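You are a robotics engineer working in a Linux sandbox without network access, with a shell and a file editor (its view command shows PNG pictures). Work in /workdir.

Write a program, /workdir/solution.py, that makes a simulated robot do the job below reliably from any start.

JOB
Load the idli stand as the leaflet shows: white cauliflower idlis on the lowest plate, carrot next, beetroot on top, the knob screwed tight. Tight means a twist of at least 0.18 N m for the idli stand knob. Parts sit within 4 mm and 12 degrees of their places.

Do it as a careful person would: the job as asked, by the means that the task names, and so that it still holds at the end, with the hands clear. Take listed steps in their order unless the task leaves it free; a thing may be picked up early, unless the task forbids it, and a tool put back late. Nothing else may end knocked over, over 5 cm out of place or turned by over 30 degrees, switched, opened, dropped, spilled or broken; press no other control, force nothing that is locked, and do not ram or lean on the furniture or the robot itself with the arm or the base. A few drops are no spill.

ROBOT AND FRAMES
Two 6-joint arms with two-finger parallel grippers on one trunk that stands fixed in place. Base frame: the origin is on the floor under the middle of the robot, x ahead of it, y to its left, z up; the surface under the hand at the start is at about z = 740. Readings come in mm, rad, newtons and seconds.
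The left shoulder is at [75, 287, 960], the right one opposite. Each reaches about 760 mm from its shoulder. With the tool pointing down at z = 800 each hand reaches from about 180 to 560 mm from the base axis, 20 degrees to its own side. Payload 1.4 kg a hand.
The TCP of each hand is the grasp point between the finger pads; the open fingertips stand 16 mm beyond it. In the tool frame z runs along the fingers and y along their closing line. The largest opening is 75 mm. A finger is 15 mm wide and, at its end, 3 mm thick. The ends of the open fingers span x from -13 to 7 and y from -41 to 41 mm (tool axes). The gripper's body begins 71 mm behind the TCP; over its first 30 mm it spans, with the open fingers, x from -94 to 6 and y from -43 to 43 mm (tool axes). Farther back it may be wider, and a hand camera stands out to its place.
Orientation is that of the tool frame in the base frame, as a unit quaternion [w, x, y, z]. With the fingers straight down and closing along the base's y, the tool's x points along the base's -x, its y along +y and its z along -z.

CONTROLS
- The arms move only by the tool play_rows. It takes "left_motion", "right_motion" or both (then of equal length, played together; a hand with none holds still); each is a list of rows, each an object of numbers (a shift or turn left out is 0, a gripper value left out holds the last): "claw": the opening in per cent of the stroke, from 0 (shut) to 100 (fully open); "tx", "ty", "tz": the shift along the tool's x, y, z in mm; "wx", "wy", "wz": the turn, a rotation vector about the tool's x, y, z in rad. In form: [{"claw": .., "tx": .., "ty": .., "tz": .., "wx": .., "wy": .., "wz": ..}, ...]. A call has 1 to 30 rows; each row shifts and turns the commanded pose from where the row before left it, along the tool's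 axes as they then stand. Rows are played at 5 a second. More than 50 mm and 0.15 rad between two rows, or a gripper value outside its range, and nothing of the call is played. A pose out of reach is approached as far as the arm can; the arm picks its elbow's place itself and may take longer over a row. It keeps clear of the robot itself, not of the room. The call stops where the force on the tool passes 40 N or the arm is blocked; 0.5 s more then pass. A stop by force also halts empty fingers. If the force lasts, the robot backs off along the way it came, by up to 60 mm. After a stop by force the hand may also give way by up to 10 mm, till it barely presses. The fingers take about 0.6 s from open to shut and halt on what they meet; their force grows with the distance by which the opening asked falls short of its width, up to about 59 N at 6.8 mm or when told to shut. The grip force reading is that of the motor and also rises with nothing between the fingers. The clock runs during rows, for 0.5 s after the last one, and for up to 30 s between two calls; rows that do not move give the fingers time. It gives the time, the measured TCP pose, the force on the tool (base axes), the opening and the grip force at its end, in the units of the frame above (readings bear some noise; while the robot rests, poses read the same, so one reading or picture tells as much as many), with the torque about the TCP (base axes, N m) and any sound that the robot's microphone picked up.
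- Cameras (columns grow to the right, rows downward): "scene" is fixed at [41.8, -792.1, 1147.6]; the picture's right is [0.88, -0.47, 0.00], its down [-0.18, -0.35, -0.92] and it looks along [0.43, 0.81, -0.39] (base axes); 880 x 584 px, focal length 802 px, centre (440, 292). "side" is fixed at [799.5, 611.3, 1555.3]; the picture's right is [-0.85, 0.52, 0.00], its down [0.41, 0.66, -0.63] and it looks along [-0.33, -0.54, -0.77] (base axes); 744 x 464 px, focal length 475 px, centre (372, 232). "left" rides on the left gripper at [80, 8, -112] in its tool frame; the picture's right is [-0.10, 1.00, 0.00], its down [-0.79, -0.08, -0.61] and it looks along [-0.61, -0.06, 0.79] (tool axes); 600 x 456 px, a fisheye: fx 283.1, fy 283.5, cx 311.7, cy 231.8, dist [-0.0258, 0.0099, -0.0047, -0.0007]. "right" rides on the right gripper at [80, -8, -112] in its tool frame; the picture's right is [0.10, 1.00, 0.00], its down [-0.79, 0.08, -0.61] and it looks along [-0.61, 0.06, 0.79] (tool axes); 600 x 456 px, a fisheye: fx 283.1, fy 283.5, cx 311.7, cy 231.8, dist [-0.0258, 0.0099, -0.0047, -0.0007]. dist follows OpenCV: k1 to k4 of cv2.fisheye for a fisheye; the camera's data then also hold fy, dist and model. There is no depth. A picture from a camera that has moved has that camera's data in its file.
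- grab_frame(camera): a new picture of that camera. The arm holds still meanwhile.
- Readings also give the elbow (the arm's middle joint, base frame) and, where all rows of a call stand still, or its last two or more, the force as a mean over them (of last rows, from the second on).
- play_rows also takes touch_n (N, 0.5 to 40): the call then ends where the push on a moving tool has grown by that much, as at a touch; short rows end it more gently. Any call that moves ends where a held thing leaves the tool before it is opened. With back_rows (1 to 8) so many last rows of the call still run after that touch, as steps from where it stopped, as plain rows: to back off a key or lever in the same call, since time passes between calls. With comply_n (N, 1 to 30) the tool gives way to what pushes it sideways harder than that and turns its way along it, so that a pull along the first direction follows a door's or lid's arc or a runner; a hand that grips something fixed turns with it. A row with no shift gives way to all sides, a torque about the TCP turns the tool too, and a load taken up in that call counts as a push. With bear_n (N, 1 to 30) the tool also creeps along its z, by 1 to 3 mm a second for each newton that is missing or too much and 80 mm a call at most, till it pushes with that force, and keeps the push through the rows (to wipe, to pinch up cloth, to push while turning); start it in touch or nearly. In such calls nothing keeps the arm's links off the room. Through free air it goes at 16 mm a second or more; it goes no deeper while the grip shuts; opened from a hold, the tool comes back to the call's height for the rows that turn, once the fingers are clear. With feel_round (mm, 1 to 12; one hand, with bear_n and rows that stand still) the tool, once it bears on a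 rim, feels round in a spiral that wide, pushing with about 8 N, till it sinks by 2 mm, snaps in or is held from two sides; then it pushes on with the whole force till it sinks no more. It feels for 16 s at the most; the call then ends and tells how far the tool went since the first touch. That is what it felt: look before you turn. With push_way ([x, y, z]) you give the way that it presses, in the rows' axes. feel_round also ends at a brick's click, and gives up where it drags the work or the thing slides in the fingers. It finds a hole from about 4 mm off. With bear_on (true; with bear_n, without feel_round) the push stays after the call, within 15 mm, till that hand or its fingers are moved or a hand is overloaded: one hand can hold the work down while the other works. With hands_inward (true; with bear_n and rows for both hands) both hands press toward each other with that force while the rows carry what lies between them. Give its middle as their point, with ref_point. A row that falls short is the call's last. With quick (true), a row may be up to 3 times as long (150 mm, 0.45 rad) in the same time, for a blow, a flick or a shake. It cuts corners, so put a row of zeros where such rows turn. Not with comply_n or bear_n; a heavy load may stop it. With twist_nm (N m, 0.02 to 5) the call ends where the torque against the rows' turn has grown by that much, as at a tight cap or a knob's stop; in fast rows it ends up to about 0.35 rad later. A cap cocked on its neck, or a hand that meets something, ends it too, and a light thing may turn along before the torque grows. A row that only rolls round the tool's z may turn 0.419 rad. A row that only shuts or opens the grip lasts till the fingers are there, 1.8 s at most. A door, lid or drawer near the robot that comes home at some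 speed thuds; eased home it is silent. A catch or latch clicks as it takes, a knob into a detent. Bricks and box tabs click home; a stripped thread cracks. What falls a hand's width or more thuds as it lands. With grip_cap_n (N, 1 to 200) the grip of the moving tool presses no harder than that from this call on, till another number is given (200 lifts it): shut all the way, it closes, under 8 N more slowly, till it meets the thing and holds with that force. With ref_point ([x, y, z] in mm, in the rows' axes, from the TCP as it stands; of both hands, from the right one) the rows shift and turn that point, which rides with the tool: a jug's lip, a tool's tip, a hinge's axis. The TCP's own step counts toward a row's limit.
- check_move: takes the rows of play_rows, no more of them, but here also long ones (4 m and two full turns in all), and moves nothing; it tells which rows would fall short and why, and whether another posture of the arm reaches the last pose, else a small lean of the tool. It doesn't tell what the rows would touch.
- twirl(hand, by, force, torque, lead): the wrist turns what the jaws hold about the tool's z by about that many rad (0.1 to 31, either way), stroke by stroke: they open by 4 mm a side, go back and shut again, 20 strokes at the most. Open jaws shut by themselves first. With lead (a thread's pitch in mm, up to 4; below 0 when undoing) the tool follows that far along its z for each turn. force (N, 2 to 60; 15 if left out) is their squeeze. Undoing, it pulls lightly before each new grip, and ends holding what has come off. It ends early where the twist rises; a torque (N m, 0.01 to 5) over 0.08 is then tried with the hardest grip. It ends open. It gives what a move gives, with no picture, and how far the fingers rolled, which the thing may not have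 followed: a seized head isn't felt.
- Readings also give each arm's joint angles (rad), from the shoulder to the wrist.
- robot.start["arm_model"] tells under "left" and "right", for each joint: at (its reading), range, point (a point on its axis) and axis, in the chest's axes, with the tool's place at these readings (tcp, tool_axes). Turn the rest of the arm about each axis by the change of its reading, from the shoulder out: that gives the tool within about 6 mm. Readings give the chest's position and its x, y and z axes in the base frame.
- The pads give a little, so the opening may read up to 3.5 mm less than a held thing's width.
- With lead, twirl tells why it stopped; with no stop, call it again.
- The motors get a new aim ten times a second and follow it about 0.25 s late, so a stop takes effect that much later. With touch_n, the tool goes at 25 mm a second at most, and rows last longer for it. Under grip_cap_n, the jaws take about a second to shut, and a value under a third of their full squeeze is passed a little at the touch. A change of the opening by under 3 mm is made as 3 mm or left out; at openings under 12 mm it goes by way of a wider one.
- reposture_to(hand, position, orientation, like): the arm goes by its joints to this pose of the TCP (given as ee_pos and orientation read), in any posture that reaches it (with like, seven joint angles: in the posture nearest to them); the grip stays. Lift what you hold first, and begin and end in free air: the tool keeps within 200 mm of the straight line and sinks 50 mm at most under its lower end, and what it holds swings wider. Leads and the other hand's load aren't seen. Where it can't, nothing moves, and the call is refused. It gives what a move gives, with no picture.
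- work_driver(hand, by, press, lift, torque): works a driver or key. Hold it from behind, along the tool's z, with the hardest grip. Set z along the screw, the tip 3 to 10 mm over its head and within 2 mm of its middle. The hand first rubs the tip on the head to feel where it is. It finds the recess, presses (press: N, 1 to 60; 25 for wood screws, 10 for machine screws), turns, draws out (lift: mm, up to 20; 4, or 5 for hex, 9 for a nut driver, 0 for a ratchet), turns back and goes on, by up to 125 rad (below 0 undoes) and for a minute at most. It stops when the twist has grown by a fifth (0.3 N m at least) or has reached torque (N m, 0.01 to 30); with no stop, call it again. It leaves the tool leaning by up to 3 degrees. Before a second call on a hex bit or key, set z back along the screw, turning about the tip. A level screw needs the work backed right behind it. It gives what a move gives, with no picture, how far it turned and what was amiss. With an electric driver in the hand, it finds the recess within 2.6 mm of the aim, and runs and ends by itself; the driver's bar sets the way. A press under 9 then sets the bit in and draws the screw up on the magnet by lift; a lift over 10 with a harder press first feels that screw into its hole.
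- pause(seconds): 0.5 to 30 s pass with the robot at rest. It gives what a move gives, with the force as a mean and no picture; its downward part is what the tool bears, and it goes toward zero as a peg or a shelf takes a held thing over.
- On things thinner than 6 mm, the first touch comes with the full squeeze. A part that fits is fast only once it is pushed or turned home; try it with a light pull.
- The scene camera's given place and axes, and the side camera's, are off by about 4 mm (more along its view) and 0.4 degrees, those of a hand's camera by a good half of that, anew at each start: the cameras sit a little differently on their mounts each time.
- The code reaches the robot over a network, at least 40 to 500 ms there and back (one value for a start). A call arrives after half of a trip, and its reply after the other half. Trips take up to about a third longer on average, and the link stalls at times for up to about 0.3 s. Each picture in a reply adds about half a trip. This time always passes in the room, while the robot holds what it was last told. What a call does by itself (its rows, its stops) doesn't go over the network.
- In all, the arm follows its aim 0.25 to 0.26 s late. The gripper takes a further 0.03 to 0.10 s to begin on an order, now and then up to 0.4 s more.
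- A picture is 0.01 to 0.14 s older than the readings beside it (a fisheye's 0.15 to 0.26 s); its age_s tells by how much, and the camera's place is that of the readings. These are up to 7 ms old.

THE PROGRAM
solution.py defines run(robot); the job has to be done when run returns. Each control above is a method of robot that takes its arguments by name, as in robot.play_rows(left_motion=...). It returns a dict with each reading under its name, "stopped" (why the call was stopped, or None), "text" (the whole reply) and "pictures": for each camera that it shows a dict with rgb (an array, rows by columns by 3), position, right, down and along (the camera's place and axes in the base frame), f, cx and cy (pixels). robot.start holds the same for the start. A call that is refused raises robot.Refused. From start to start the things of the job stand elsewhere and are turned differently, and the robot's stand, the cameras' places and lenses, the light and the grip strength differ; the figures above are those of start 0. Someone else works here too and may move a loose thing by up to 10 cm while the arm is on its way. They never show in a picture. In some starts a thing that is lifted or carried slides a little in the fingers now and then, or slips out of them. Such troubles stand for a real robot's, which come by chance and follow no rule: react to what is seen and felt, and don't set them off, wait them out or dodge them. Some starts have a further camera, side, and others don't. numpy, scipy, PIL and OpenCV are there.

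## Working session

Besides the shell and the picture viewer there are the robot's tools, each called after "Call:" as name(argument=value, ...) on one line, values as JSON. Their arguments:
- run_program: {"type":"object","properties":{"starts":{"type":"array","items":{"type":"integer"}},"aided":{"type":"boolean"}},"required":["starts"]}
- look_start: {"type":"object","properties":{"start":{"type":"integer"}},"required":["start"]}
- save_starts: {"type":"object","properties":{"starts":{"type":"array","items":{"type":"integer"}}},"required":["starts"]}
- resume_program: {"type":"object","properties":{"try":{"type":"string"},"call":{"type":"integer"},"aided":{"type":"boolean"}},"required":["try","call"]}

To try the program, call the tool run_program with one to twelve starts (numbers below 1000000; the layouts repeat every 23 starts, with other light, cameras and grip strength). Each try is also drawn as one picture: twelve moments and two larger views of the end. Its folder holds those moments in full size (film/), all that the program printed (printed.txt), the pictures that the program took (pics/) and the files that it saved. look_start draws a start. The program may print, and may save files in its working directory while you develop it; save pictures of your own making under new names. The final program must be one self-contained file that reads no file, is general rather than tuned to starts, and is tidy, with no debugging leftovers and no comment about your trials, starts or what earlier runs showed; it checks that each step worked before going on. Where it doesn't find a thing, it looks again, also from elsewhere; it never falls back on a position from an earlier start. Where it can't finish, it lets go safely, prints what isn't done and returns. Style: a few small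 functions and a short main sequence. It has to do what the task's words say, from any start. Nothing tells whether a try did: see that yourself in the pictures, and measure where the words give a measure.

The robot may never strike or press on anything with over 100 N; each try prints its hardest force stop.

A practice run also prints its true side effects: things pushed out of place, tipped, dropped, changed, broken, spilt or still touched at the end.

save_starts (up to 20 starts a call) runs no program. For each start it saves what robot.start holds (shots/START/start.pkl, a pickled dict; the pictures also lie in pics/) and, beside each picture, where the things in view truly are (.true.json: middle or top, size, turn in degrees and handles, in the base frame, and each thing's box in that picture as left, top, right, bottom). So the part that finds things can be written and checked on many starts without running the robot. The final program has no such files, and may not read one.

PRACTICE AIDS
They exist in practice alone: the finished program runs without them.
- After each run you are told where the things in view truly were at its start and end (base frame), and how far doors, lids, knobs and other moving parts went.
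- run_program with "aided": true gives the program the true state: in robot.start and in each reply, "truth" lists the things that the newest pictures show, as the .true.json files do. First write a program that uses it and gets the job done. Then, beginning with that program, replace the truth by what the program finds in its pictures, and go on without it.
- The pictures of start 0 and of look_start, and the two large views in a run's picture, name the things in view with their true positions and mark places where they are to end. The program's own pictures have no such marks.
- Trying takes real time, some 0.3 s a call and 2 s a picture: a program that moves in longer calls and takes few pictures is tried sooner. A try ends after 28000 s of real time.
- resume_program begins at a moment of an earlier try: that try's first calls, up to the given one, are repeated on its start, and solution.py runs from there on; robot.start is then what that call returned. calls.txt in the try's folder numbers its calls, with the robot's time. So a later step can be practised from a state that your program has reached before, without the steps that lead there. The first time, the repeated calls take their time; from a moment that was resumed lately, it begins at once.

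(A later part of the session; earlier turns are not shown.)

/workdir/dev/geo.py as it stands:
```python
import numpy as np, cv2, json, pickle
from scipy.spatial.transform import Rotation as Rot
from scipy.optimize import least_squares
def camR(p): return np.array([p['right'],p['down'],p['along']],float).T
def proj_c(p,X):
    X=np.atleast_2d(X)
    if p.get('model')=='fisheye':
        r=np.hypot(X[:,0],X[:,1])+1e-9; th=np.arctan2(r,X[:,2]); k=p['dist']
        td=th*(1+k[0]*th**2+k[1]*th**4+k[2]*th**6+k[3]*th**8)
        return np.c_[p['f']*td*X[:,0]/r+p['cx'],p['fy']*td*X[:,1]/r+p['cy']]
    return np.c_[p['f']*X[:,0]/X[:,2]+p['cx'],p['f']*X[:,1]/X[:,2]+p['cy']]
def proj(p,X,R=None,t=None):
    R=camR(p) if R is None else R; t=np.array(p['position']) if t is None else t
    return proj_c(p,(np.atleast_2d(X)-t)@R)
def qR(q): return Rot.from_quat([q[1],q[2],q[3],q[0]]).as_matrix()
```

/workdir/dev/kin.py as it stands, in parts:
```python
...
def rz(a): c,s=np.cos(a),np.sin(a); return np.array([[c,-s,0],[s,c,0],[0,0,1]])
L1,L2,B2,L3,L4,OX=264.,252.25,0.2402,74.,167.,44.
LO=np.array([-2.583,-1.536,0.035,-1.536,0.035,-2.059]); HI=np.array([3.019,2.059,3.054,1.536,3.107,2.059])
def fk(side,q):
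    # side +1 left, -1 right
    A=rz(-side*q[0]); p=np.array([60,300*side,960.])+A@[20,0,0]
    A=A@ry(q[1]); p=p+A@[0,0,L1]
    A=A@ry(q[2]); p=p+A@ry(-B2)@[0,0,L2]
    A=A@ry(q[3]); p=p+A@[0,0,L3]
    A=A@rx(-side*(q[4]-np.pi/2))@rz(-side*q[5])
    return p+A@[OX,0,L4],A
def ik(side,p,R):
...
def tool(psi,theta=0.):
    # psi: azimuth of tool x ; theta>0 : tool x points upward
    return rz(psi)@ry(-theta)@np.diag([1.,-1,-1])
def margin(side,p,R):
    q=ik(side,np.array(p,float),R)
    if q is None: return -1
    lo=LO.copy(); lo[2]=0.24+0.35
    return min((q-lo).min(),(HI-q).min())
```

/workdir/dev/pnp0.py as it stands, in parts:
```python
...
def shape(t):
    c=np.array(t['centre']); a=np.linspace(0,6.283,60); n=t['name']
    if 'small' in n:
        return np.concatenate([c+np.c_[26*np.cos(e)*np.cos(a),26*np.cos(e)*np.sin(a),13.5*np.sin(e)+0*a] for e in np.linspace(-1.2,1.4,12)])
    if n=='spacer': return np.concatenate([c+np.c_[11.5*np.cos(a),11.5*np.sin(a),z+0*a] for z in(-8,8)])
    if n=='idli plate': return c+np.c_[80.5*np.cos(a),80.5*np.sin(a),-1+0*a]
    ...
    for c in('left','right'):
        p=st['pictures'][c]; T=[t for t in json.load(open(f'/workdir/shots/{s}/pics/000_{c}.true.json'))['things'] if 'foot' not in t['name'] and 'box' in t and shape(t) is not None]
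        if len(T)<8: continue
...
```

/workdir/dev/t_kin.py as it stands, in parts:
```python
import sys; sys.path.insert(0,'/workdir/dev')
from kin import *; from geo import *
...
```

```bash
cd /workdir; sed -i 's/74.,167.,44./74.,166.3,44./' dev/kin.py; cat > dev/lib0.py <<'E'
import sys, pickle; sys.path.insert(0,'/workdir/dev')
from kin import *; from geo import *
LOG=[]
def quat(R): x,y,z,w=Rot.from_matrix(R).as_quat(); return [float(w),float(x),float(y),float(z)]
class Arm:
    def __init__(s,robot,name):
        s.robot,s.name,s.side=robot,name,1 if name=='left' else -1
        s.note(robot.start); s.cp,s.cR=s.p.copy(),s.R.copy(); s.truth=robot.start.get('truth')
    def note(s,r):
        s.r=r; s.p=np.array(r[s.name+'_ee_pos']); s.R=qR(r[s.name+'_orientation']); s.q=np.delete(r[s.name+'_joint angles'],2)
    def log(s,kind,**k):
        LOG.append(dict(kind=kind,arm=s.name,cp=s.cp.copy(),cR=s.cR.copy(),r={a:b for a,b in s.r.items() if a not in('pictures','text','truth')},**k))
    def sync(s,p,R):
        s.note(s.robot.reposture_to(hand=s.name,position=[float(x) for x in p],orientation=quat(R))); s.cp,s.cR=np.array(p,float),R; s.log('sync')
    def play(s,poses,claw=None,**kw):
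        rows=[]
        for p,R in poses:
            d=s.cR.T@(p-s.cp); w=Rot.from_matrix(s.cR.T@R).as_rotvec()
            rows.append(dict(zip(('tx','ty','tz','wx','wy','wz'),map(float,np.r_[d,w])))); s.cp,s.cR=np.array(p,float),R
            if claw is not None: rows[-1]['claw']=claw
        for i in range(0,len(rows),30):
            s.note(s.robot.play_rows(**{s.name+'_motion':rows[i:i+30]},**kw))
            if s.r['stopped']: print('stopped',s.r['stopped']); break
        s.log('move'); return s.r
    def jpath(s,p,R,step=40):
        a,b=ik(s.side,s.cp,s.cR),ik(s.side,np.array(p,float),R); n=1
        while True:
            P=[fk(s.side,a+(b-a)*k/n) for k in range(n+1)]
            if all(np.linalg.norm(u[0]-v[0])<step and Rot.from_matrix(u[1].T@v[1]).magnitude()<.14 for u,v in zip(P,P[1:])): return P[1:]
            n+=1
    def line(s,p,step=30):
        p=np.array(p,float); n=int(np.linalg.norm(p-s.cp)//step)+1
        return [(s.cp+(p-s.cp)*k/n,s.cR) for k in range(1,n+1)]
    def go(s,p,R,**k): P=s.jpath(p,R); return s.play(P+P[-1:],**k)
    def to(s,p,step=30,**k): P=s.line(p,step); return s.play(P+P[-1:],**k)
    def claw(s,v,**k): return s.play([(s.cp,s.cR)],claw=v,**k)
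    def pic(s,tag='',cam=None):
        r=s.robot.grab_frame(camera=cam or s.name); p=r['pictures'][cam or s.name]; s.log('pic',pic=p,tag=tag,cam=cam or s.name,truth=r.get('truth')); return p
def save(): pickle.dump(LOG,open('log.pkl','wb'))
E
cat > solution.py <<'E'
import sys; sys.path.insert(0,'/workdir/dev')
from lib0 import *
def run(robot):
    rng=np.random.default_rng(1)
    T=robot.start['truth']; T=T['things'] if isinstance(T,dict) else T
    pickle.dump({k:v for k,v in robot.start.items()},open('start.pkl','wb'))
    foot=np.array([t['centre'] for t in T if 'foot' in t['name']][0])
    A={n:Arm(robot,n) for n in('left','right')}
    try:
        for a in A.values(): a.sync([250,420*a.side,1000],tool(np.pi))
        for a in A.values():
            n=0
            while n<24:
                p=np.array([rng.uniform(260,480),a.side*rng.uniform(-40,380),rng.uniform(830,1000)])
                if np.hypot(*(p-foot)[:2])<200: p[2]=rng.uniform(980,1010)
                R=tool(rng.uniform(0,6.28),np.radians(rng.uniform(-25,25)))
                if margin(a.side,p,R)<.1 or margin(a.side,[p[0],p[1],1010],R)<.05: continue
                n+=1
                a.to([*a.cp[:2],1010]); a.go([*p[:2],1010],R); a.to(p); a.pic('rand')
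                if n%6==0:
                    q=ik(a.side,p,R)
                    for sg in(1,-1):
                        a.play([fk(a.side,q+sg*.03*np.array([1,1,-1,1,1,1]))]*2+[(p,R)]*2); a.pic('hyst')
            a.to([*a.cp[:2],1010]); a.go([250,420*a.side,1010],tool(np.pi))
    finally: save()
E
```

```text
(no output)
```

Call:
run_program(starts=[0,1,2], aided=true)

```text
start 0: the program ran to its end; ended at 334 s after 230 calls; force stops 0; side effects: none; picture: runs/004_start0/film.png
truly, at the start (base frame, mm): idli stand foot middle [483.0, 14.0, 825.0], turned -86.0 degrees; spacer middle [238.0, -206.0, 748.0], turned -54.0 degrees; idli plate middle [329.0, 225.0, 754.0], turned -91.0 degrees; small cauliflower idli middle [339.0, -155.0, 757.0], turned -99.0 degrees; small cauliflower idli middle [415.0, -228.0, 757.0], turned 6.0 degrees; small cauliflower idli middle [419.0, -378.0, 757.0], turned -67.0 degrees; small cauliflower idli middle [491.0, -301.0, 757.0], turned 158.0 degrees; spacer middle [283.0, -27.0, 748.0], turned -108.0 degrees; idli plate middle [522.0, 231.0, 754.0], turned -56.0 degrees; small carrot idli middle [341.0, -230.0, 757.0], turned 158.0 degrees; small carrot idli middle [345.0, -380.0, 757.0], turned -156.0 degrees; small carrot idli middle [417.0, -303.0, 757.0], turned 102.0 degrees; small carrot idli middle [487.0, -151.0, 757.0], turned -39.0 degrees; spacer middle [355.0, -66.0, 748.0], turned 67.0 degrees; idli plate middle [420.0, 385.0, 754.0], turned -105.0 degrees; small beetroot idli middle [343.0, -305.0, 757.0], turned 78.0 degrees
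truly, at the end (base frame, mm): idli stand foot middle [483.0, 14.0, 825.0], turned -86.0 degrees; spacer middle [238.0, -206.0, 748.0], turned -54.0 degrees; idli plate middle [329.0, 225.0, 754.0], turned -91.0 degrees; small cauliflower idli middle [339.0, -155.0, 757.0], turned -99.0 degrees; small cauliflower idli middle [415.0, -228.0, 757.0], turned 6.0 degrees; small cauliflower idli middle [419.0, -378.0, 757.0], turned -67.0 degrees; small cauliflower idli middle [491.0, -301.0, 757.0], turned 158.0 degrees; spacer middle [283.0, -27.0, 748.0], turned -108.0 degrees; idli plate middle [522.0, 231.0, 754.0], turned -56.0 degrees; small carrot idli middle [341.0, -230.0, 757.0], turned 158.0 degrees; small carrot idli middle [345.0, -380.0, 757.0], turned -156.0 degrees; small carrot idli middle [417.0, -303.0, 757.0], turned 102.0 degrees; small carrot idli middle [487.0, -151.0, 757.0], turned -39.0 degrees; spacer middle [355.0, -66.0, 748.0], turned 67.0 degrees; idli plate middle [420.0, 385.0, 754.0], turned -105.0 degrees; small beetroot idli middle [343.0, -305.0, 757.0], turned 78.0 degrees

start 1: the program ran to its end; ended at 423 s after 230 calls; force stops 0; side effects: none; picture: runs/004_start1/film.png
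truly, at the start (base frame, mm): idli stand foot middle [488.0, 58.0, 825.0], turned -93.0 degrees; spacer middle [373.0, -19.0, 748.0], turned -69.0 degrees; idli plate middle [371.0, 264.0, 754.0], turned -84.0 degrees; small cauliflower idli middle [436.0, -142.0, 757.0], turned -100.0 degrees; small cauliflower idli middle [512.0, -216.0, 757.0], turned 5.0 degrees; small cauliflower idli middle [514.0, -366.0, 757.0], turned -67.0 degrees; small cauliflower idli middle [587.0, -290.0, 757.0], turned 157.0 degrees; spacer middle [630.0, 71.0, 748.0], turned 151.0 degrees; idli plate middle [570.0, 283.0, 754.0], turned -59.0 degrees; small carrot idli middle [438.0, -217.0, 757.0], turned 158.0 degrees; small carrot idli middle [440.0, -367.0, 757.0], turned -157.0 degrees; small carrot idli middle [513.0, -291.0, 757.0], turned 102.0 degrees; small carrot idli middle [584.0, -140.0, 757.0], turned -40.0 degrees; spacer middle [538.0, -43.0, 748.0], turned 154.0 degrees; idli plate middle [470.0, 435.0, 754.0], turned -105.0 degrees; small beetroot idli middle [439.0, -292.0, 757.0], turned 77.0 degrees
truly, at the end (base frame, mm): idli stand foot middle [488.0, 58.0, 825.0], turned -93.0 degrees; spacer middle [373.0, -19.0, 748.0], turned -69.0 degrees; idli plate middle [371.0, 264.0, 754.0], turned -84.0 degrees; small cauliflower idli middle [436.0, -142.0, 757.0], turned -100.0 degrees; small cauliflower idli middle [512.0, -216.0, 757.0], turned 5.0 degrees; small cauliflower idli middle [514.0, -366.0, 757.0], turned -67.0 degrees; small cauliflower idli middle [587.0, -290.0, 757.0], turned 157.0 degrees; spacer middle [630.0, 71.0, 748.0], turned 151.0 degrees; idli plate middle [570.0, 283.0, 754.0], turned -59.0 degrees; small carrot idli middle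 [438.0, -217.0, 757.0], turned 158.0 degrees; small carrot idli middle [440.0, -367.0, 757.0], turned -157.0 degrees; small carrot idli middle [513.0, -291.0, 757.0], turned 102.0 degrees; small carrot idli middle [584.0, -140.0, 757.0], turned -40.0 degrees; spacer middle [538.0, -43.0, 748.0], turned 154.0 degrees; idli plate middle [470.0, 435.0, 754.0], turned -105.0 degrees; small beetroot idli middle [439.0, -292.0, 757.0], turned 77.0 degrees

start 2: the program ran to its end; ended at 378 s after 231 calls; force stops 0; side effects: none; picture: runs/004_start2/film.png
truly, at the start (base frame, mm): idli stand foot middle [458.0, -53.0, 825.0], turned -90.0 degrees; spacer middle [305.0, 288.0, 748.0], turned 6.0 degrees; idli plate middle [362.0, 137.0, 754.0], turned -80.0 degrees; small cauliflower idli middle [407.0, -245.0, 757.0], turned -100.0 degrees; small cauliflower idli middle [481.0, -319.0, 757.0], turned 5.0 degrees; small cauliflower idli middle [483.0, -469.0, 757.0], turned -67.0 degrees; small cauliflower idli middle [556.0, -394.0, 757.0], turned 157.0 degrees; spacer middle [626.0, -8.0, 748.0], turned 139.0 degrees; idli plate middle [578.0, 170.0, 754.0], turned -57.0 degrees; small carrot idli middle [407.0, -320.0, 757.0], turned 157.0 degrees; small carrot idli middle [409.0, -470.0, 757.0], turned -157.0 degrees; small carrot idli middle [482.0, -394.0, 757.0], turned 101.0 degrees; small carrot idli middle [555.0, -244.0, 757.0], turned -40.0 degrees; spacer middle [581.0, -68.0, 748.0], turned 68.0 degrees; idli plate middle [470.0, 335.0, 754.0], turned -105.0 degrees; small beetroot idli middle [408.0, -395.0, 757.0], turned 77.0 degrees
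truly, at the end (base frame, mm): idli stand foot middle [458.0, -53.0, 825.0], turned -90.0 degrees; spacer middle [305.0, 288.0, 748.0], turned 6.0 degrees; idli plate middle [362.0, 137.0, 754.0], turned -80.0 degrees; small cauliflower idli middle [407.0, -245.0, 757.0], turned -100.0 degrees; small cauliflower idli middle [481.0, -319.0, 757.0], turned 5.0 degrees; small cauliflower idli middle [483.0, -469.0, 757.0], turned -67.0 degrees; small cauliflower idli middle [556.0, -394.0, 757.0], turned 157.0 degrees; spacer middle [626.0, -8.0, 748.0], turned 139.0 degrees; idli plate middle [578.0, 170.0, 754.0], turned -57.0 degrees; small carrot idli middle [407.0, -320.0, 757.0], turned 157.0 degrees; small carrot idli middle [409.0, -470.0, 757.0], turned -157.0 degrees; small carrot idli middle [482.0, -394.0, 757.0], turned 101.0 degrees; small carrot idli middle [555.0, -244.0, 757.0], turned -40.0 degrees; spacer middle [581.0, -68.0, 748.0], turned 68.0 degrees; idli plate middle [470.0, 335.0, 754.0], turned -105.0 degrees; small beetroot idli middle [408.0, -395.0, 757.0], turned 77.0 degrees
```

```bash
cd /workdir; ls -l --time-style=full-iso runs/004_start*/{log.pkl,solution.py}; cat runs/004_start*/printed.txt; cat > dev/an1.py <<'E'
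import sys; sys.path.insert(0,'/workdir/dev')
from kin import *; from geo import *
np.set_printoptions(precision=1,suppress=True,linewidth=200)
L=pickle.load(open('/workdir/runs/004_start0/log.pkl','rb'))
ims=[]
for e in L:
    if e['kind']=='pic':
        side=1 if e['arm']=='left' else -1; r=e['r']; p=np.array(r[e['arm']+'_ee_pos']); R=qR(r[e['arm']+'_orientation'])
        qc=ik(side,e['cp'],e['cR']); qr=ik(side,p,R); q=np.delete(r[e['arm']+'_joint angles'],2)
        if side==1: print(e['tag'],e['cp'],p-e['cp'],'dq mrad',1000*(qr-qc),'rd',1000*(q-qr))
        if e['tag']=='rand': ims.append(e['pic']['rgb'])
W=np.vstack([np.hstack(ims[i:i+3]) for i in(0,3,24,27)])
cv2.imwrite('/workdir/tmp/a.png',W[...,::-1])
E
python3 dev/an1.py
```

```text
-rw-r--r-- 1 agent agent 52944320 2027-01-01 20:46:41.224973068 +0000 runs/004_start0/log.pkl
-rw-r--r-- 1 agent agent     1283 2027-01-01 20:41:37.638755968 +0000 runs/004_start0/solution.py
-rw-r--r-- 1 agent agent 52944320 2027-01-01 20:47:37.596975445 +0000 runs/004_start1/log.pkl
-rw-r--r-- 1 agent agent     1283 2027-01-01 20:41:37.485059368 +0000 runs/004_start1/solution.py
-rw-r--r-- 1 agent agent 52944419 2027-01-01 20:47:07.472974175 +0000 runs/004_start2/log.pkl
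-rw-r--r-- 1 agent agent     1283 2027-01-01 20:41:37.306289990 +0000 runs/004_start2/solution.py
rand [353.1 307.6 899.6] [-0.  -0.1  3.9] dq mrad [ -4.6 -11.6  -4.5   8.6 -10.7  -7. ] rd [ 1.2 -0.3  0.5  0.2  0.9  1.3]
rand [ 379.1   76.3 1009.1] [ 0.6 -1.5  1.9] dq mrad [ -0.8  -8.1   5.1 -12.1  -7.9  -5.3] rd [ 0.7  1.7 -1.4  2.5  0.   0.3]
rand [363.8  75.1 999.4] [-0.5  0.9 -4.3] dq mrad [ 3.3 10.3 -2.   5.5 12.8 -5. ] rd [ 1.8  1.8 -0.4  1.1  1.6 -0.4]
rand [366.1 335.8 901.9] [-0.5 -3.4  4. ] dq mrad [  8.5 -10.3  -6.5  15.2  -2.7   7.2] rd [-0.6 -0.8  1.2 -0.7 -1.1 -0.2]
rand [399.1 300.3 888.1] [1.3 1.6 6. ] dq mrad [ -2.1 -16.2  -3.5   4.1   7.1   7.5] rd [-0.8 -0.   0.2  1.4 -0.4 -0. ]
rand [389.  312.7 953.5] [-0.9  2.1  1.2] dq mrad [-1.6 -0.  -3.3  6.6 10.6  7. ] rd [-0.  -0.4  0.5 -0.8  1.1  1.2]
hyst [389.  312.7 953.5] [-0.5 -0.5 -0.9] dq mrad [ 5.7  8.1 -5.1  7.3  9.2  5.3] rd [-0.3  0.4 -2.7  1.5 -1.5 -1.1]
hyst [389.  312.7 953.5] [-1.1  0.7  1.8] dq mrad [ -5.8 -11.2   6.1  -0.9  -8.7  -8.3] rd [ 1.1  0.7  0.1 -0.3 -0.6  0.5]
rand [386.9 368.1 961.7] [-0.7  0.4  0.5] dq mrad [  2.    7.9 -13.9  15.2   7.9  -8. ] rd [-0.4  0.   0.8  0.6 -0.5 -0.3]
rand [391.3 345.4 947.2] [ 0.7 -0.   1.9] dq mrad [ -4.3   3.4 -11.3   9.9  -7.3   8.5] rd [ 0.7 -0.4 -0.6  1.1 -0.8 -0.3]
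rand [ 429.1  180.8 1008.9] [-0.4 -0.5  2.4] dq mrad [ -2.5 -17.4  16.4 -15.4  -6.7  10. ] rd [ 0.7  1.9 -0.9  1.8  0.9 -0.9]
rand [339.2 229.4 894.8] [-0.4 -3.1  5.7] dq mrad [  4.9 -12.1 -10.3  13.8  -7.7   9.8] rd [-1.5 -1.3  1.2 -1.8 -2.5 -0.6]
rand [317.7 316.6 933. ] [-1.2  0.7  5.7] dq mrad [  1.5 -15.4 -11.2  17.2   8.8  -8.8] rd [ 0.4  0.7 -0.6  0.4 -0.   3.2]
rand [339.8 279.5 834.5] [ 0.8 -1.5  6. ] dq mrad [  0.1 -17.5  -6.3  14.2  -5.3  12.2] rd [-0.6 -1.   0.1 -1.5 -0.8 -1.5]
hyst [339.8 279.5 834.5] [-1.3 -1.5 -0.7] dq mrad [ 8.6  9.6 -8.  12.   6.5  7.8] rd [-2.  -2.1 -0.2 -1.4 -0.6 -0.1]
hyst [339.8 279.5 834.5] [-1.4 -0.   0.9] dq mrad [ -2.5 -13.   12.   -6.3  -6.3  -4.6] rd [ 1.  -0.4  0.8 -0.1  0.2  0.3]
rand [393.1 321.7 954.5] [ 1.  -1.2  4.2] dq mrad [  2.   -2.4 -13.6  10.2  -5.3  -6.8] rd [-1.   2.4 -1.6  1.5 -0.4  0.6]
rand [376.4 216.9 835.8] [ 1.6 -2.8  5.8] dq mrad [  0.7 -12.2 -13.3  14.9  -9.6   6.7] rd [-0.8  2.2 -0.9 -0.2  0.7 -1.1]
rand [385.5  26.6 984.6] [-1.   0.2 -5.9] dq mrad [-0.2 18.6 -6.8 10.4 -4.7 -5.8] rd [-1.1  0.5  0.4  0.5 -2.   0.9]
rand [280.6 211.8 874.3] [ 1.3 -0.9  4.2] dq mrad [  8.9  -6.3 -11.8  11.   12.3  11.9] rd [ 0.2 -0.6 -0.   0.2 -0.7  0.3]
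rand [281.5 271.2 940.6] [-0.5 -2.6  3.8] dq mrad [  7.5   1.9 -17.3  19.8  -5.4   2.6] rd [ 0.2 -0.2  0.5  0.1 -0.4 -0.1]
rand [354.5 247.8 856.6] [ 2.4 -0.8  4.8] dq mrad [  5.2 -11.1  -7.8   4.9   8.8  10.2] rd [ 1.8  0.2  0.1 -0.8  1.7  1.2]
hyst [354.5 247.8 856.6] [-1.  -0.9 -2.2] dq mrad [ 9.3 10.1 -3.7  3.3 13.3 12.2] rd [ 0.8 -0.   0.   0.8  2.3  1.2]
hyst [354.5 247.8 856.6] [-2.3 -0.8  0.4] dq mrad [  1.9 -14.   14.5  -7.4  -2.7   1.1] rd [ 1.1  0.1 -1.1 -0.4  1.2  0.4]
rand [433.1 344.4 944. ] [ 0.  -2.7 -0.3] dq mrad [  4.6  10.3 -13.8  14.4  -6.4  -5.8] rd [0.7 0.8 0.5 1.  0.2 0.3]
rand [265.3 -12.5 994. ] [ 2.1 -0.3 -2.9] dq mrad [  0.2  19.9 -18.9  14.    8.7   0.9] rd [ 0.5  1.7 -1.5  2.2 -0.1 -1.9]
rand [ 318.8   78.9 1002.4] [-0.3  0.3 -1.6] dq mrad [ -4.   14.9 -15.   15.4  -8.9   7.6] rd [-0.   0.2 -2.1  0.7 -0.5 -0.2]
rand [356.7 225.6 894.8] [2.2 0.5 6.7] dq mrad [  0.6  -9.9 -16.1  14.5   6.9  -4.6] rd [-0.2  1.  -1.4  0.7  1.4 -0.3]
rand [337.7 188.2 902.7] [ 0.8 -1.2  5.6] dq mrad [ -2.1 -11.1 -15.2  17.3  -7.1   5.1] rd [-0.5  0.3  0.6 -0.  -0.5 -0.6]
rand [349.3  85.9 994. ] [-0.1  1.3  1.3] dq mrad [  1.    5.  -11.7  15.9   5.5 -11.4] rd [-0.9  0.8  0.7  0.9 -0.7 -0.4]
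hyst [349.3  85.9 994. ] [ 0.2 -0.5 -2.1] dq mrad [  3.5  13.9 -10.2   8.3   7.    6.5] rd [ 0.5 -1.2  2.2 -2.4  0.9 -0.4]
hyst [349.3  85.9 994. ] [0.2 0.9 2.1] dq mrad [-4.2 -7.8  2.  -0.6 -5.4 -6.2] rd [-0.7 -1.5  2.  -2.5 -0.7 -0.6]
```

View /workdir/tmp/a.png

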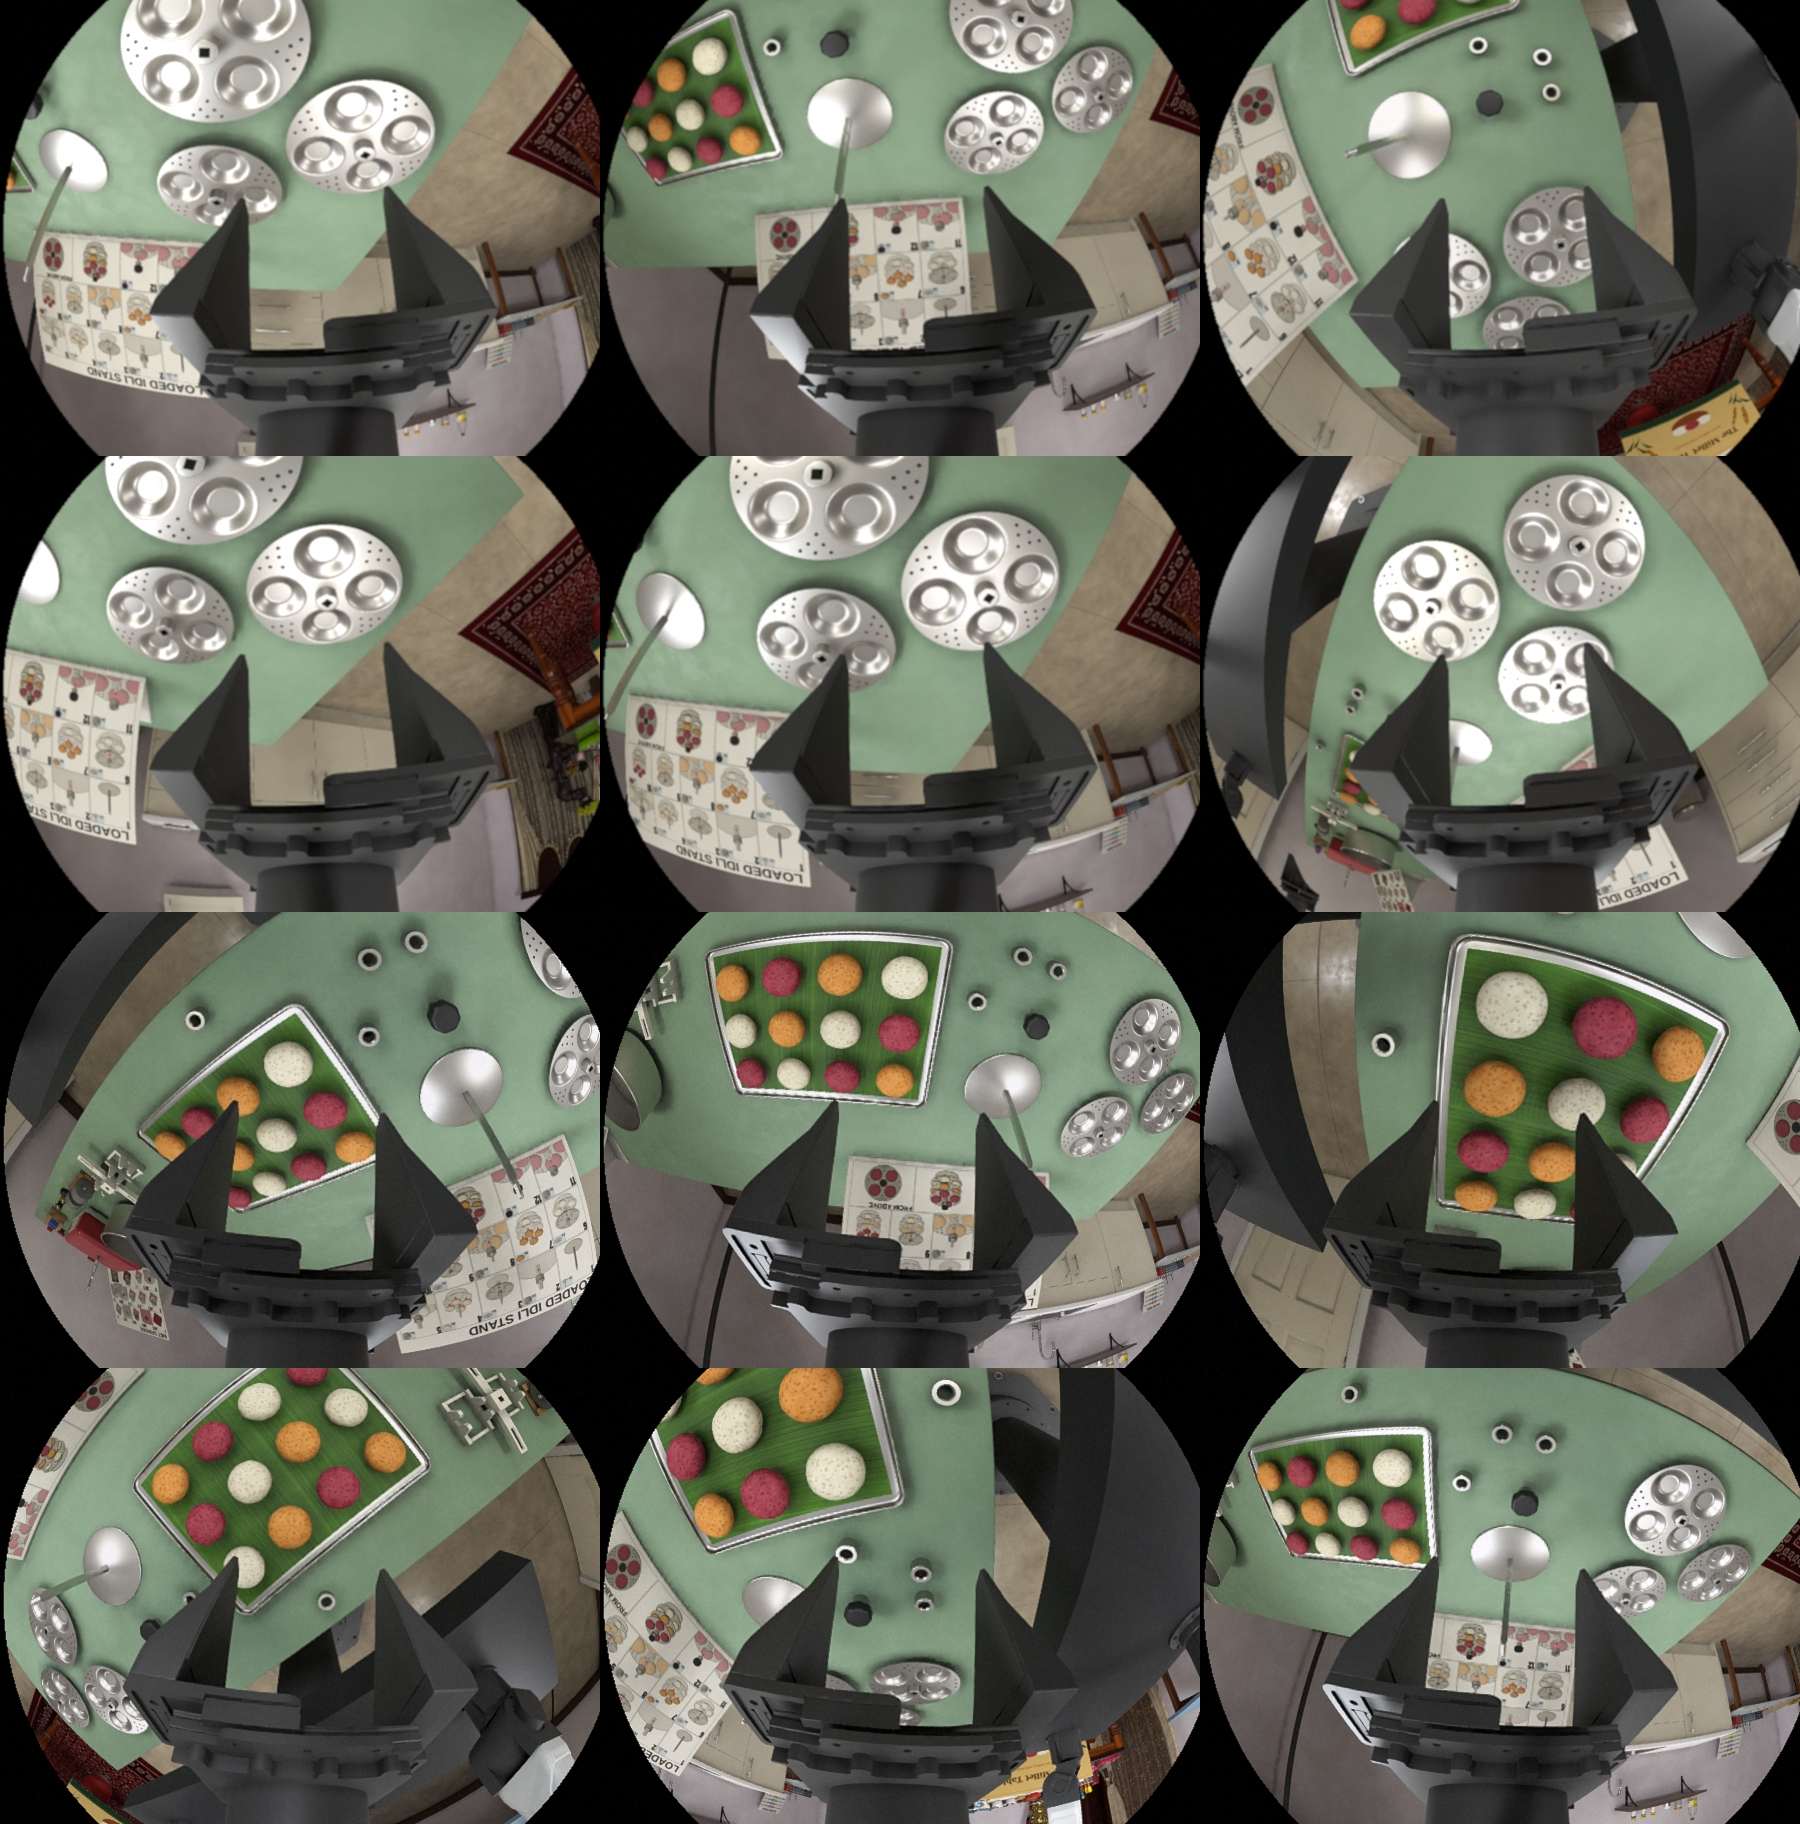

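```bash
cd /workdir; cat > dev/an2.py <<'E'
import sys; sys.path.insert(0,'/workdir/dev')
from geo import *
rows=[]
for s in range(40):
    st=pickle.load(open(f'/workdir/shots/{s}/start.pkl','rb'))
    for c in('left','right'):
        im=st['pictures'][c]['rgb'].astype(np.float32); 
        a=np.log((im[...,0]+4)/(im[...,1]+4)); b=np.log((im[...,2]+4)/(im[...,1]+4))
        m=(a+b<-.2)&(im[...,1]>60)&(b>-.6)
        hp=im[...,1]-cv2.GaussianBlur(im[...,1],(0,0),2)
        rows.append((s,c,np.median(a[m]),np.median(b[m]),np.median(im[...,1][m]),np.percentile(im[...,1][m],95),(im.min(2)>250).mean()*100,1.48*np.median(abs(hp[m])),im,a))
for k in(2,3,4,6,7):
    r=sorted(rows,key=lambda x:x[k]); print(k,[(x[0],x[1][0],round(float(x[k]),2)) for x in r[:3]+r[40:41]+r[-3:]])
sel=[min(rows,key=lambda x:x[2]),max(rows,key=lambda x:x[2]),max(rows,key=lambda x:x[6]),min(rows,key=lambda x:x[4]),max(rows,key=lambda x:x[7])]
out=[]
for x in sel:
    v=np.clip((cv2.GaussianBlur(x[9],(0,0),.7)-x[2])*500+80,0,255)
    out.append(np.hstack([x[8][20:330],np.dstack([v]*3)[20:330]]))
cv2.imwrite('/workdir/tmp/a.png',np.vstack(out).astype(np.uint8)[...,::-1])
E
python3 dev/an2.py
```

```text
2 [(36, 'l', -0.34), (8, 'r', -0.25), (8, 'l', -0.24), (3, 'l', -0.14), (1, 'r', -0.08), (12, 'l', -0.07), (35, 'r', -0.06)]
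3 [(1, 'r', -0.3), (5, 'r', -0.3), (18, 'r', -0.26), (31, 'l', -0.19), (8, 'r', -0.12), (8, 'l', -0.1), (36, 'l', -0.07)]
4 [(11, 'r', 106.0), (4, 'r', 107.0), (5, 'r', 117.0), (34, 'r', 158.0), (1, 'l', 200.0), (34, 'l', 212.0), (33, 'l', 226.0)]
6 [(1, 'r', 0.0), (2, 'l', 0.0), (3, 'l', 0.0), (32, 'r', 0.11), (38, 'l', 4.53), (33, 'l', 5.45), (34, 'l', 5.64)]
7 [(15, 'r', 1.13), (11, 'r', 1.15), (22, 'r', 1.22), (0, 'r', 2.04), (35, 'r', 3.22), (6, 'l', 3.29), (27, 'l', 3.46)]
```

View /workdir/tmp/a.png

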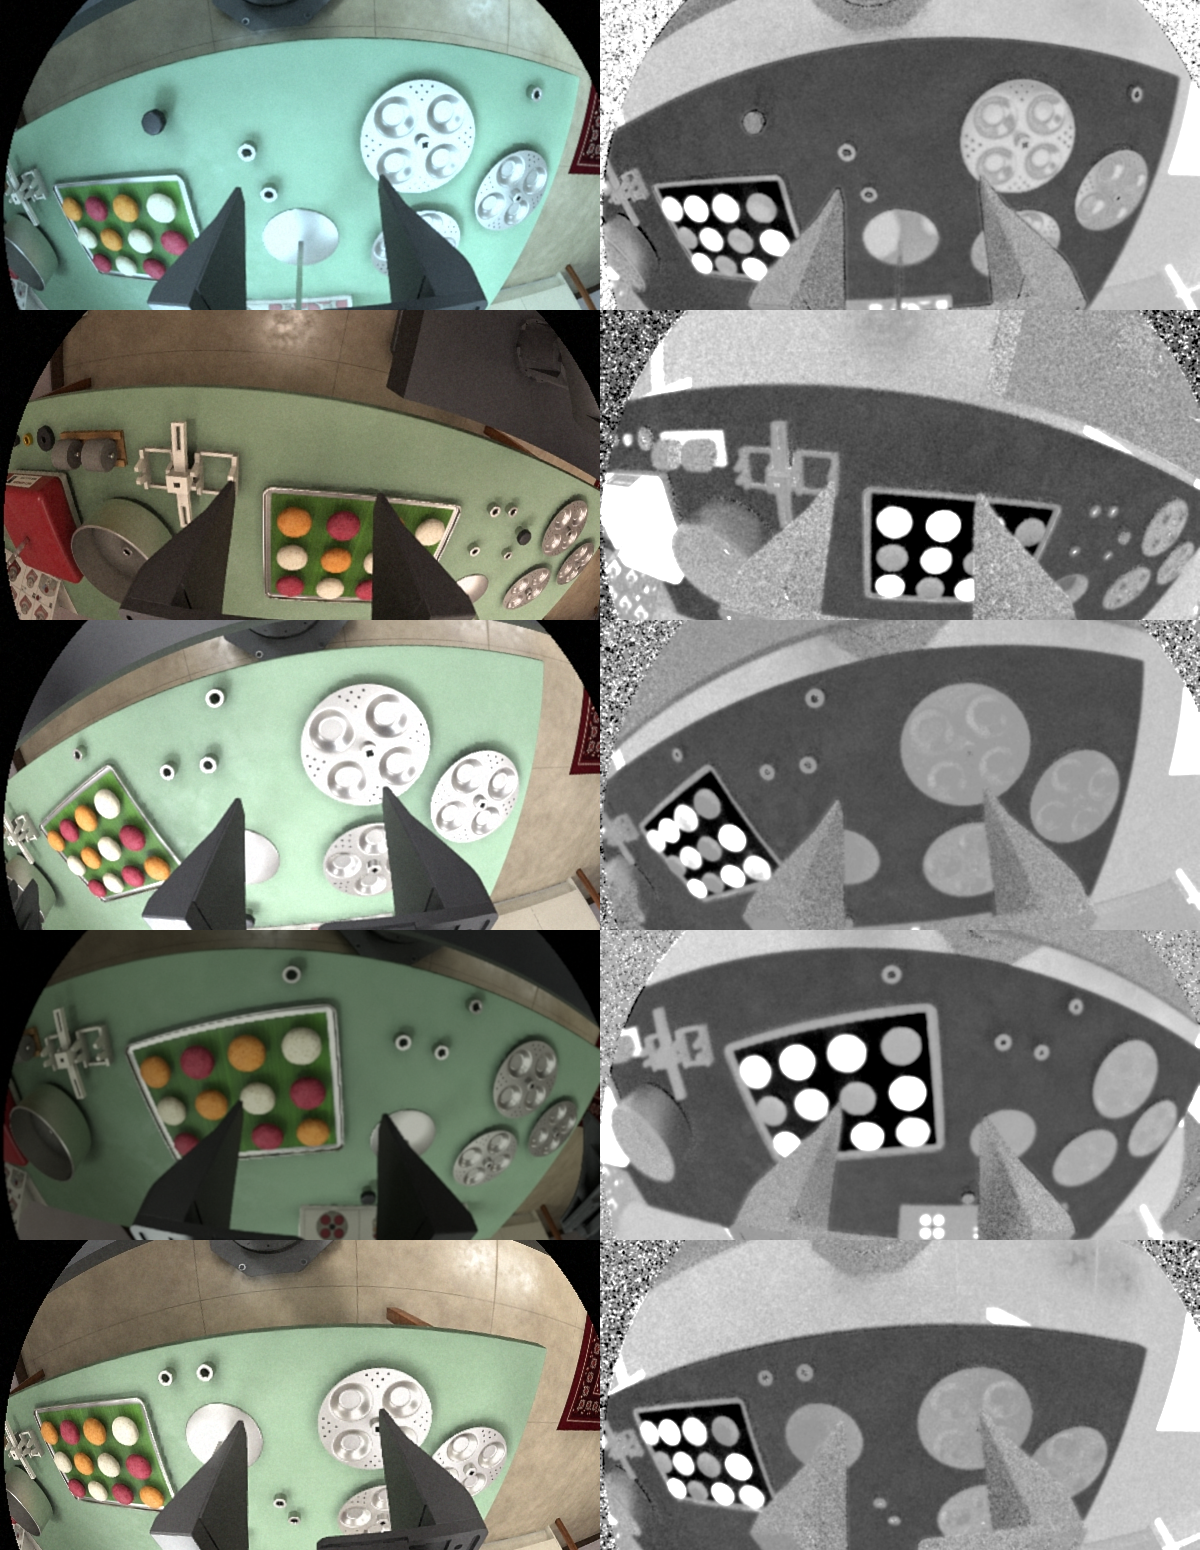

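```bash
cd /workdir; cat > solution.py <<'E'
import sys; sys.path.insert(0,'/workdir/dev')
from lib0 import *
def run(robot):
    T=robot.start['truth']; T=T['things'] if isinstance(T,dict) else T
    pickle.dump({k:v for k,v in robot.start.items()},open('start.pkl','wb'))
    A={n:Arm(robot,n) for n in('left','right')}; l,r=A['left'],A['right']
    d=np.radians
    try:
        for a in A.values(): a.sync([250,420*a.side,1000],tool(np.pi))
        for a,p in((l,[330,60,830]),(r,[380,-280,830])):
            a.go([*p[:2],1000],tool(np.pi,d(10))); a.to(p)
            for c in(100,70,35,0): a.claw(c); a.pic('claw%d'%c)
            a.claw(100); a.to([*p[:2],1000]); a.go([250,420*a.side,1010],tool(np.pi))
        def visit(a,p,R,tag):
            a.to([*a.cp[:2],990]); a.go([*p[:2],990],R); a.to(p); a.pic(tag); a.pic(tag+'_s','scene')
        visit(l,[329,225,795],tool(np.pi,d(20)),'plate')
        visit(l,[320,225,795],tool(np.pi,d(-30)),'plate')
        visit(l,[355,-66+40,800],tool(d(-100),d(20)),'spacer')
        visit(l,[483,24,935],tool(d(-100),d(20)),'rod')
        visit(l,[483,14,935],tool(d(150),d(-30)),'rod')
        visit(l,[400,10,800],tool(d(150),d(-20)),'knob')
        visit(l,[330,70,820],tool(d(170),d(0)),'fing')
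        r.go([330,-130,860],tool(d(-100),d(-30))); r.pic('other')
        l.go([330,70,820],tool(d(-110),d(0))); r.pic('other')
        l.claw(0); r.pic('other')
        l.go([330,70,820],tool(d(100),d(0))); r.pic('other')
        r.to([330,-200,950]); visit(r,[339,-155,800],tool(np.pi,d(-30)),'idli')
        visit(r,[238,-206,790],tool(np.pi,d(20)),'spacer')
    finally: save()
E
```

```text
(no output)
```

Call:
run_program(starts=[0], aided=true)

```text
start 0: the program ran to its end; ended at 96 s after 82 calls; force stops 0; side effects: none; picture: runs/005_start0/film.png
truly, at the start (base frame, mm): idli stand foot middle [483.0, 14.0, 825.0], turned -86.0 degrees; spacer middle [238.0, -206.0, 748.0], turned -54.0 degrees; idli plate middle [329.0, 225.0, 754.0], turned -91.0 degrees; small cauliflower idli middle [339.0, -155.0, 757.0], turned -99.0 degrees; small cauliflower idli middle [415.0, -228.0, 757.0], turned 6.0 degrees; small cauliflower idli middle [419.0, -378.0, 757.0], turned -67.0 degrees; small cauliflower idli middle [491.0, -301.0, 757.0], turned 158.0 degrees; spacer middle [283.0, -27.0, 748.0], turned -108.0 degrees; idli plate middle [522.0, 231.0, 754.0], turned -56.0 degrees; small carrot idli middle [341.0, -230.0, 757.0], turned 158.0 degrees; small carrot idli middle [345.0, -380.0, 757.0], turned -156.0 degrees; small carrot idli middle [417.0, -303.0, 757.0], turned 102.0 degrees; small carrot idli middle [487.0, -151.0, 757.0], turned -39.0 degrees; spacer middle [355.0, -66.0, 748.0], turned 67.0 degrees; idli plate middle [420.0, 385.0, 754.0], turned -105.0 degrees; small beetroot idli middle [343.0, -305.0, 757.0], turned 78.0 degrees
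truly, at the end (base frame, mm): idli stand foot middle [493.0, 10.0, 825.0], turned -87.0 degrees; spacer middle [238.0, -206.0, 748.0], turned -54.0 degrees; idli plate middle [329.0, 225.0, 754.0], turned -91.0 degrees; small cauliflower idli middle [339.0, -155.0, 757.0], turned -99.0 degrees; small cauliflower idli middle [415.0, -228.0, 757.0], turned 6.0 degrees; small cauliflower idli middle [419.0, -378.0, 757.0], turned -67.0 degrees; small cauliflower idli middle [491.0, -301.0, 757.0], turned 158.0 degrees; spacer middle [283.0, -27.0, 748.0], turned -108.0 degrees; idli plate middle [522.0, 231.0, 754.0], turned -56.0 degrees; small carrot idli middle [341.0, -230.0, 757.0], turned 158.0 degrees; small carrot idli middle [345.0, -380.0, 757.0], turned -156.0 degrees; small carrot idli middle [417.0, -303.0, 757.0], turned 102.0 degrees; small carrot idli middle [487.0, -151.0, 757.0], turned -39.0 degrees; spacer middle [355.0, -66.0, 748.0], turned 67.0 degrees; idli plate middle [420.0, 385.0, 754.0], turned -105.0 degrees; small beetroot idli middle [343.0, -305.0, 757.0], turned 78.0 degrees
```

```bash
cd /workdir; cat > dev/sheet.py <<'E'
import cv2,numpy as np
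def sheet(ims,path,cols=3,labels=None,size=None):
    h,w=size[::-1] if size else ims[0].shape[:2]; out=[]
    for i,m in enumerate(ims):
        m=np.ascontiguousarray(m)
        if m.ndim==2: m=np.dstack([m]*3)
        m=cv2.resize(np.clip(m,0,255).astype(np.uint8),(w,h),interpolation=cv2.INTER_CUBIC)
        if labels: cv2.putText(m,str(labels[i]),(4,16),0,.55,(255,255,0),1,cv2.LINE_AA)
        out.append(m)
    while len(out)%cols: out.append(out[0]*0)
    cv2.imwrite(path,np.vstack([np.hstack(out[i:i+cols]) for i in range(0,len(out),cols)])[...,::-1])
E
python3 - <<'E'
import sys; sys.path.insert(0,'/workdir/dev')
from geo import *; from sheet import *
L=[e for e in pickle.load(open('/workdir/runs/005_start0/log.pkl','rb')) if e['kind']=='pic']
print([(i,e['tag'],e['r'][e['arm']+'_finger_gap']) for i,e in enumerate(L)])
H=[e for e in L if e['cam']!='scene']
S=H[8:]
sheet([e['pic']['rgb'] for e in S[:6]+S[7:]],'tmp/a.png',3,[e['tag'] for e in S[:6]+S[7:]])
E
```

```text
[(0, 'claw100', 74.9), (1, 'claw70', 52.8), (2, 'claw35', 25.8), (3, 'claw0', 0.0), (4, 'claw100', 74.9), (5, 'claw70', 52.8), (6, 'claw35', 25.8), (7, 'claw0', 0.0), (8, 'plate', 74.9), (9, 'plate_s', 74.9), (10, 'plate', 74.9), (11, 'plate_s', 74.9), (12, 'spacer', 74.9), (13, 'spacer_s', 74.9), (14, 'rod', 74.9), (15, 'rod_s', 74.9), (16, 'rod', 74.9), (17, 'rod_s', 74.9), (18, 'knob', 74.9), (19, 'knob_s', 74.9), (20, 'fing', 74.9), (21, 'fing_s', 74.9), (22, 'other', 74.9), (23, 'other', 74.9), (24, 'other', 74.9), (25, 'other', 74.9), (26, 'idli', 74.9), (27, 'idli_s', 74.9), (28, 'spacer', 74.9), (29, 'spacer_s', 74.9)]
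```

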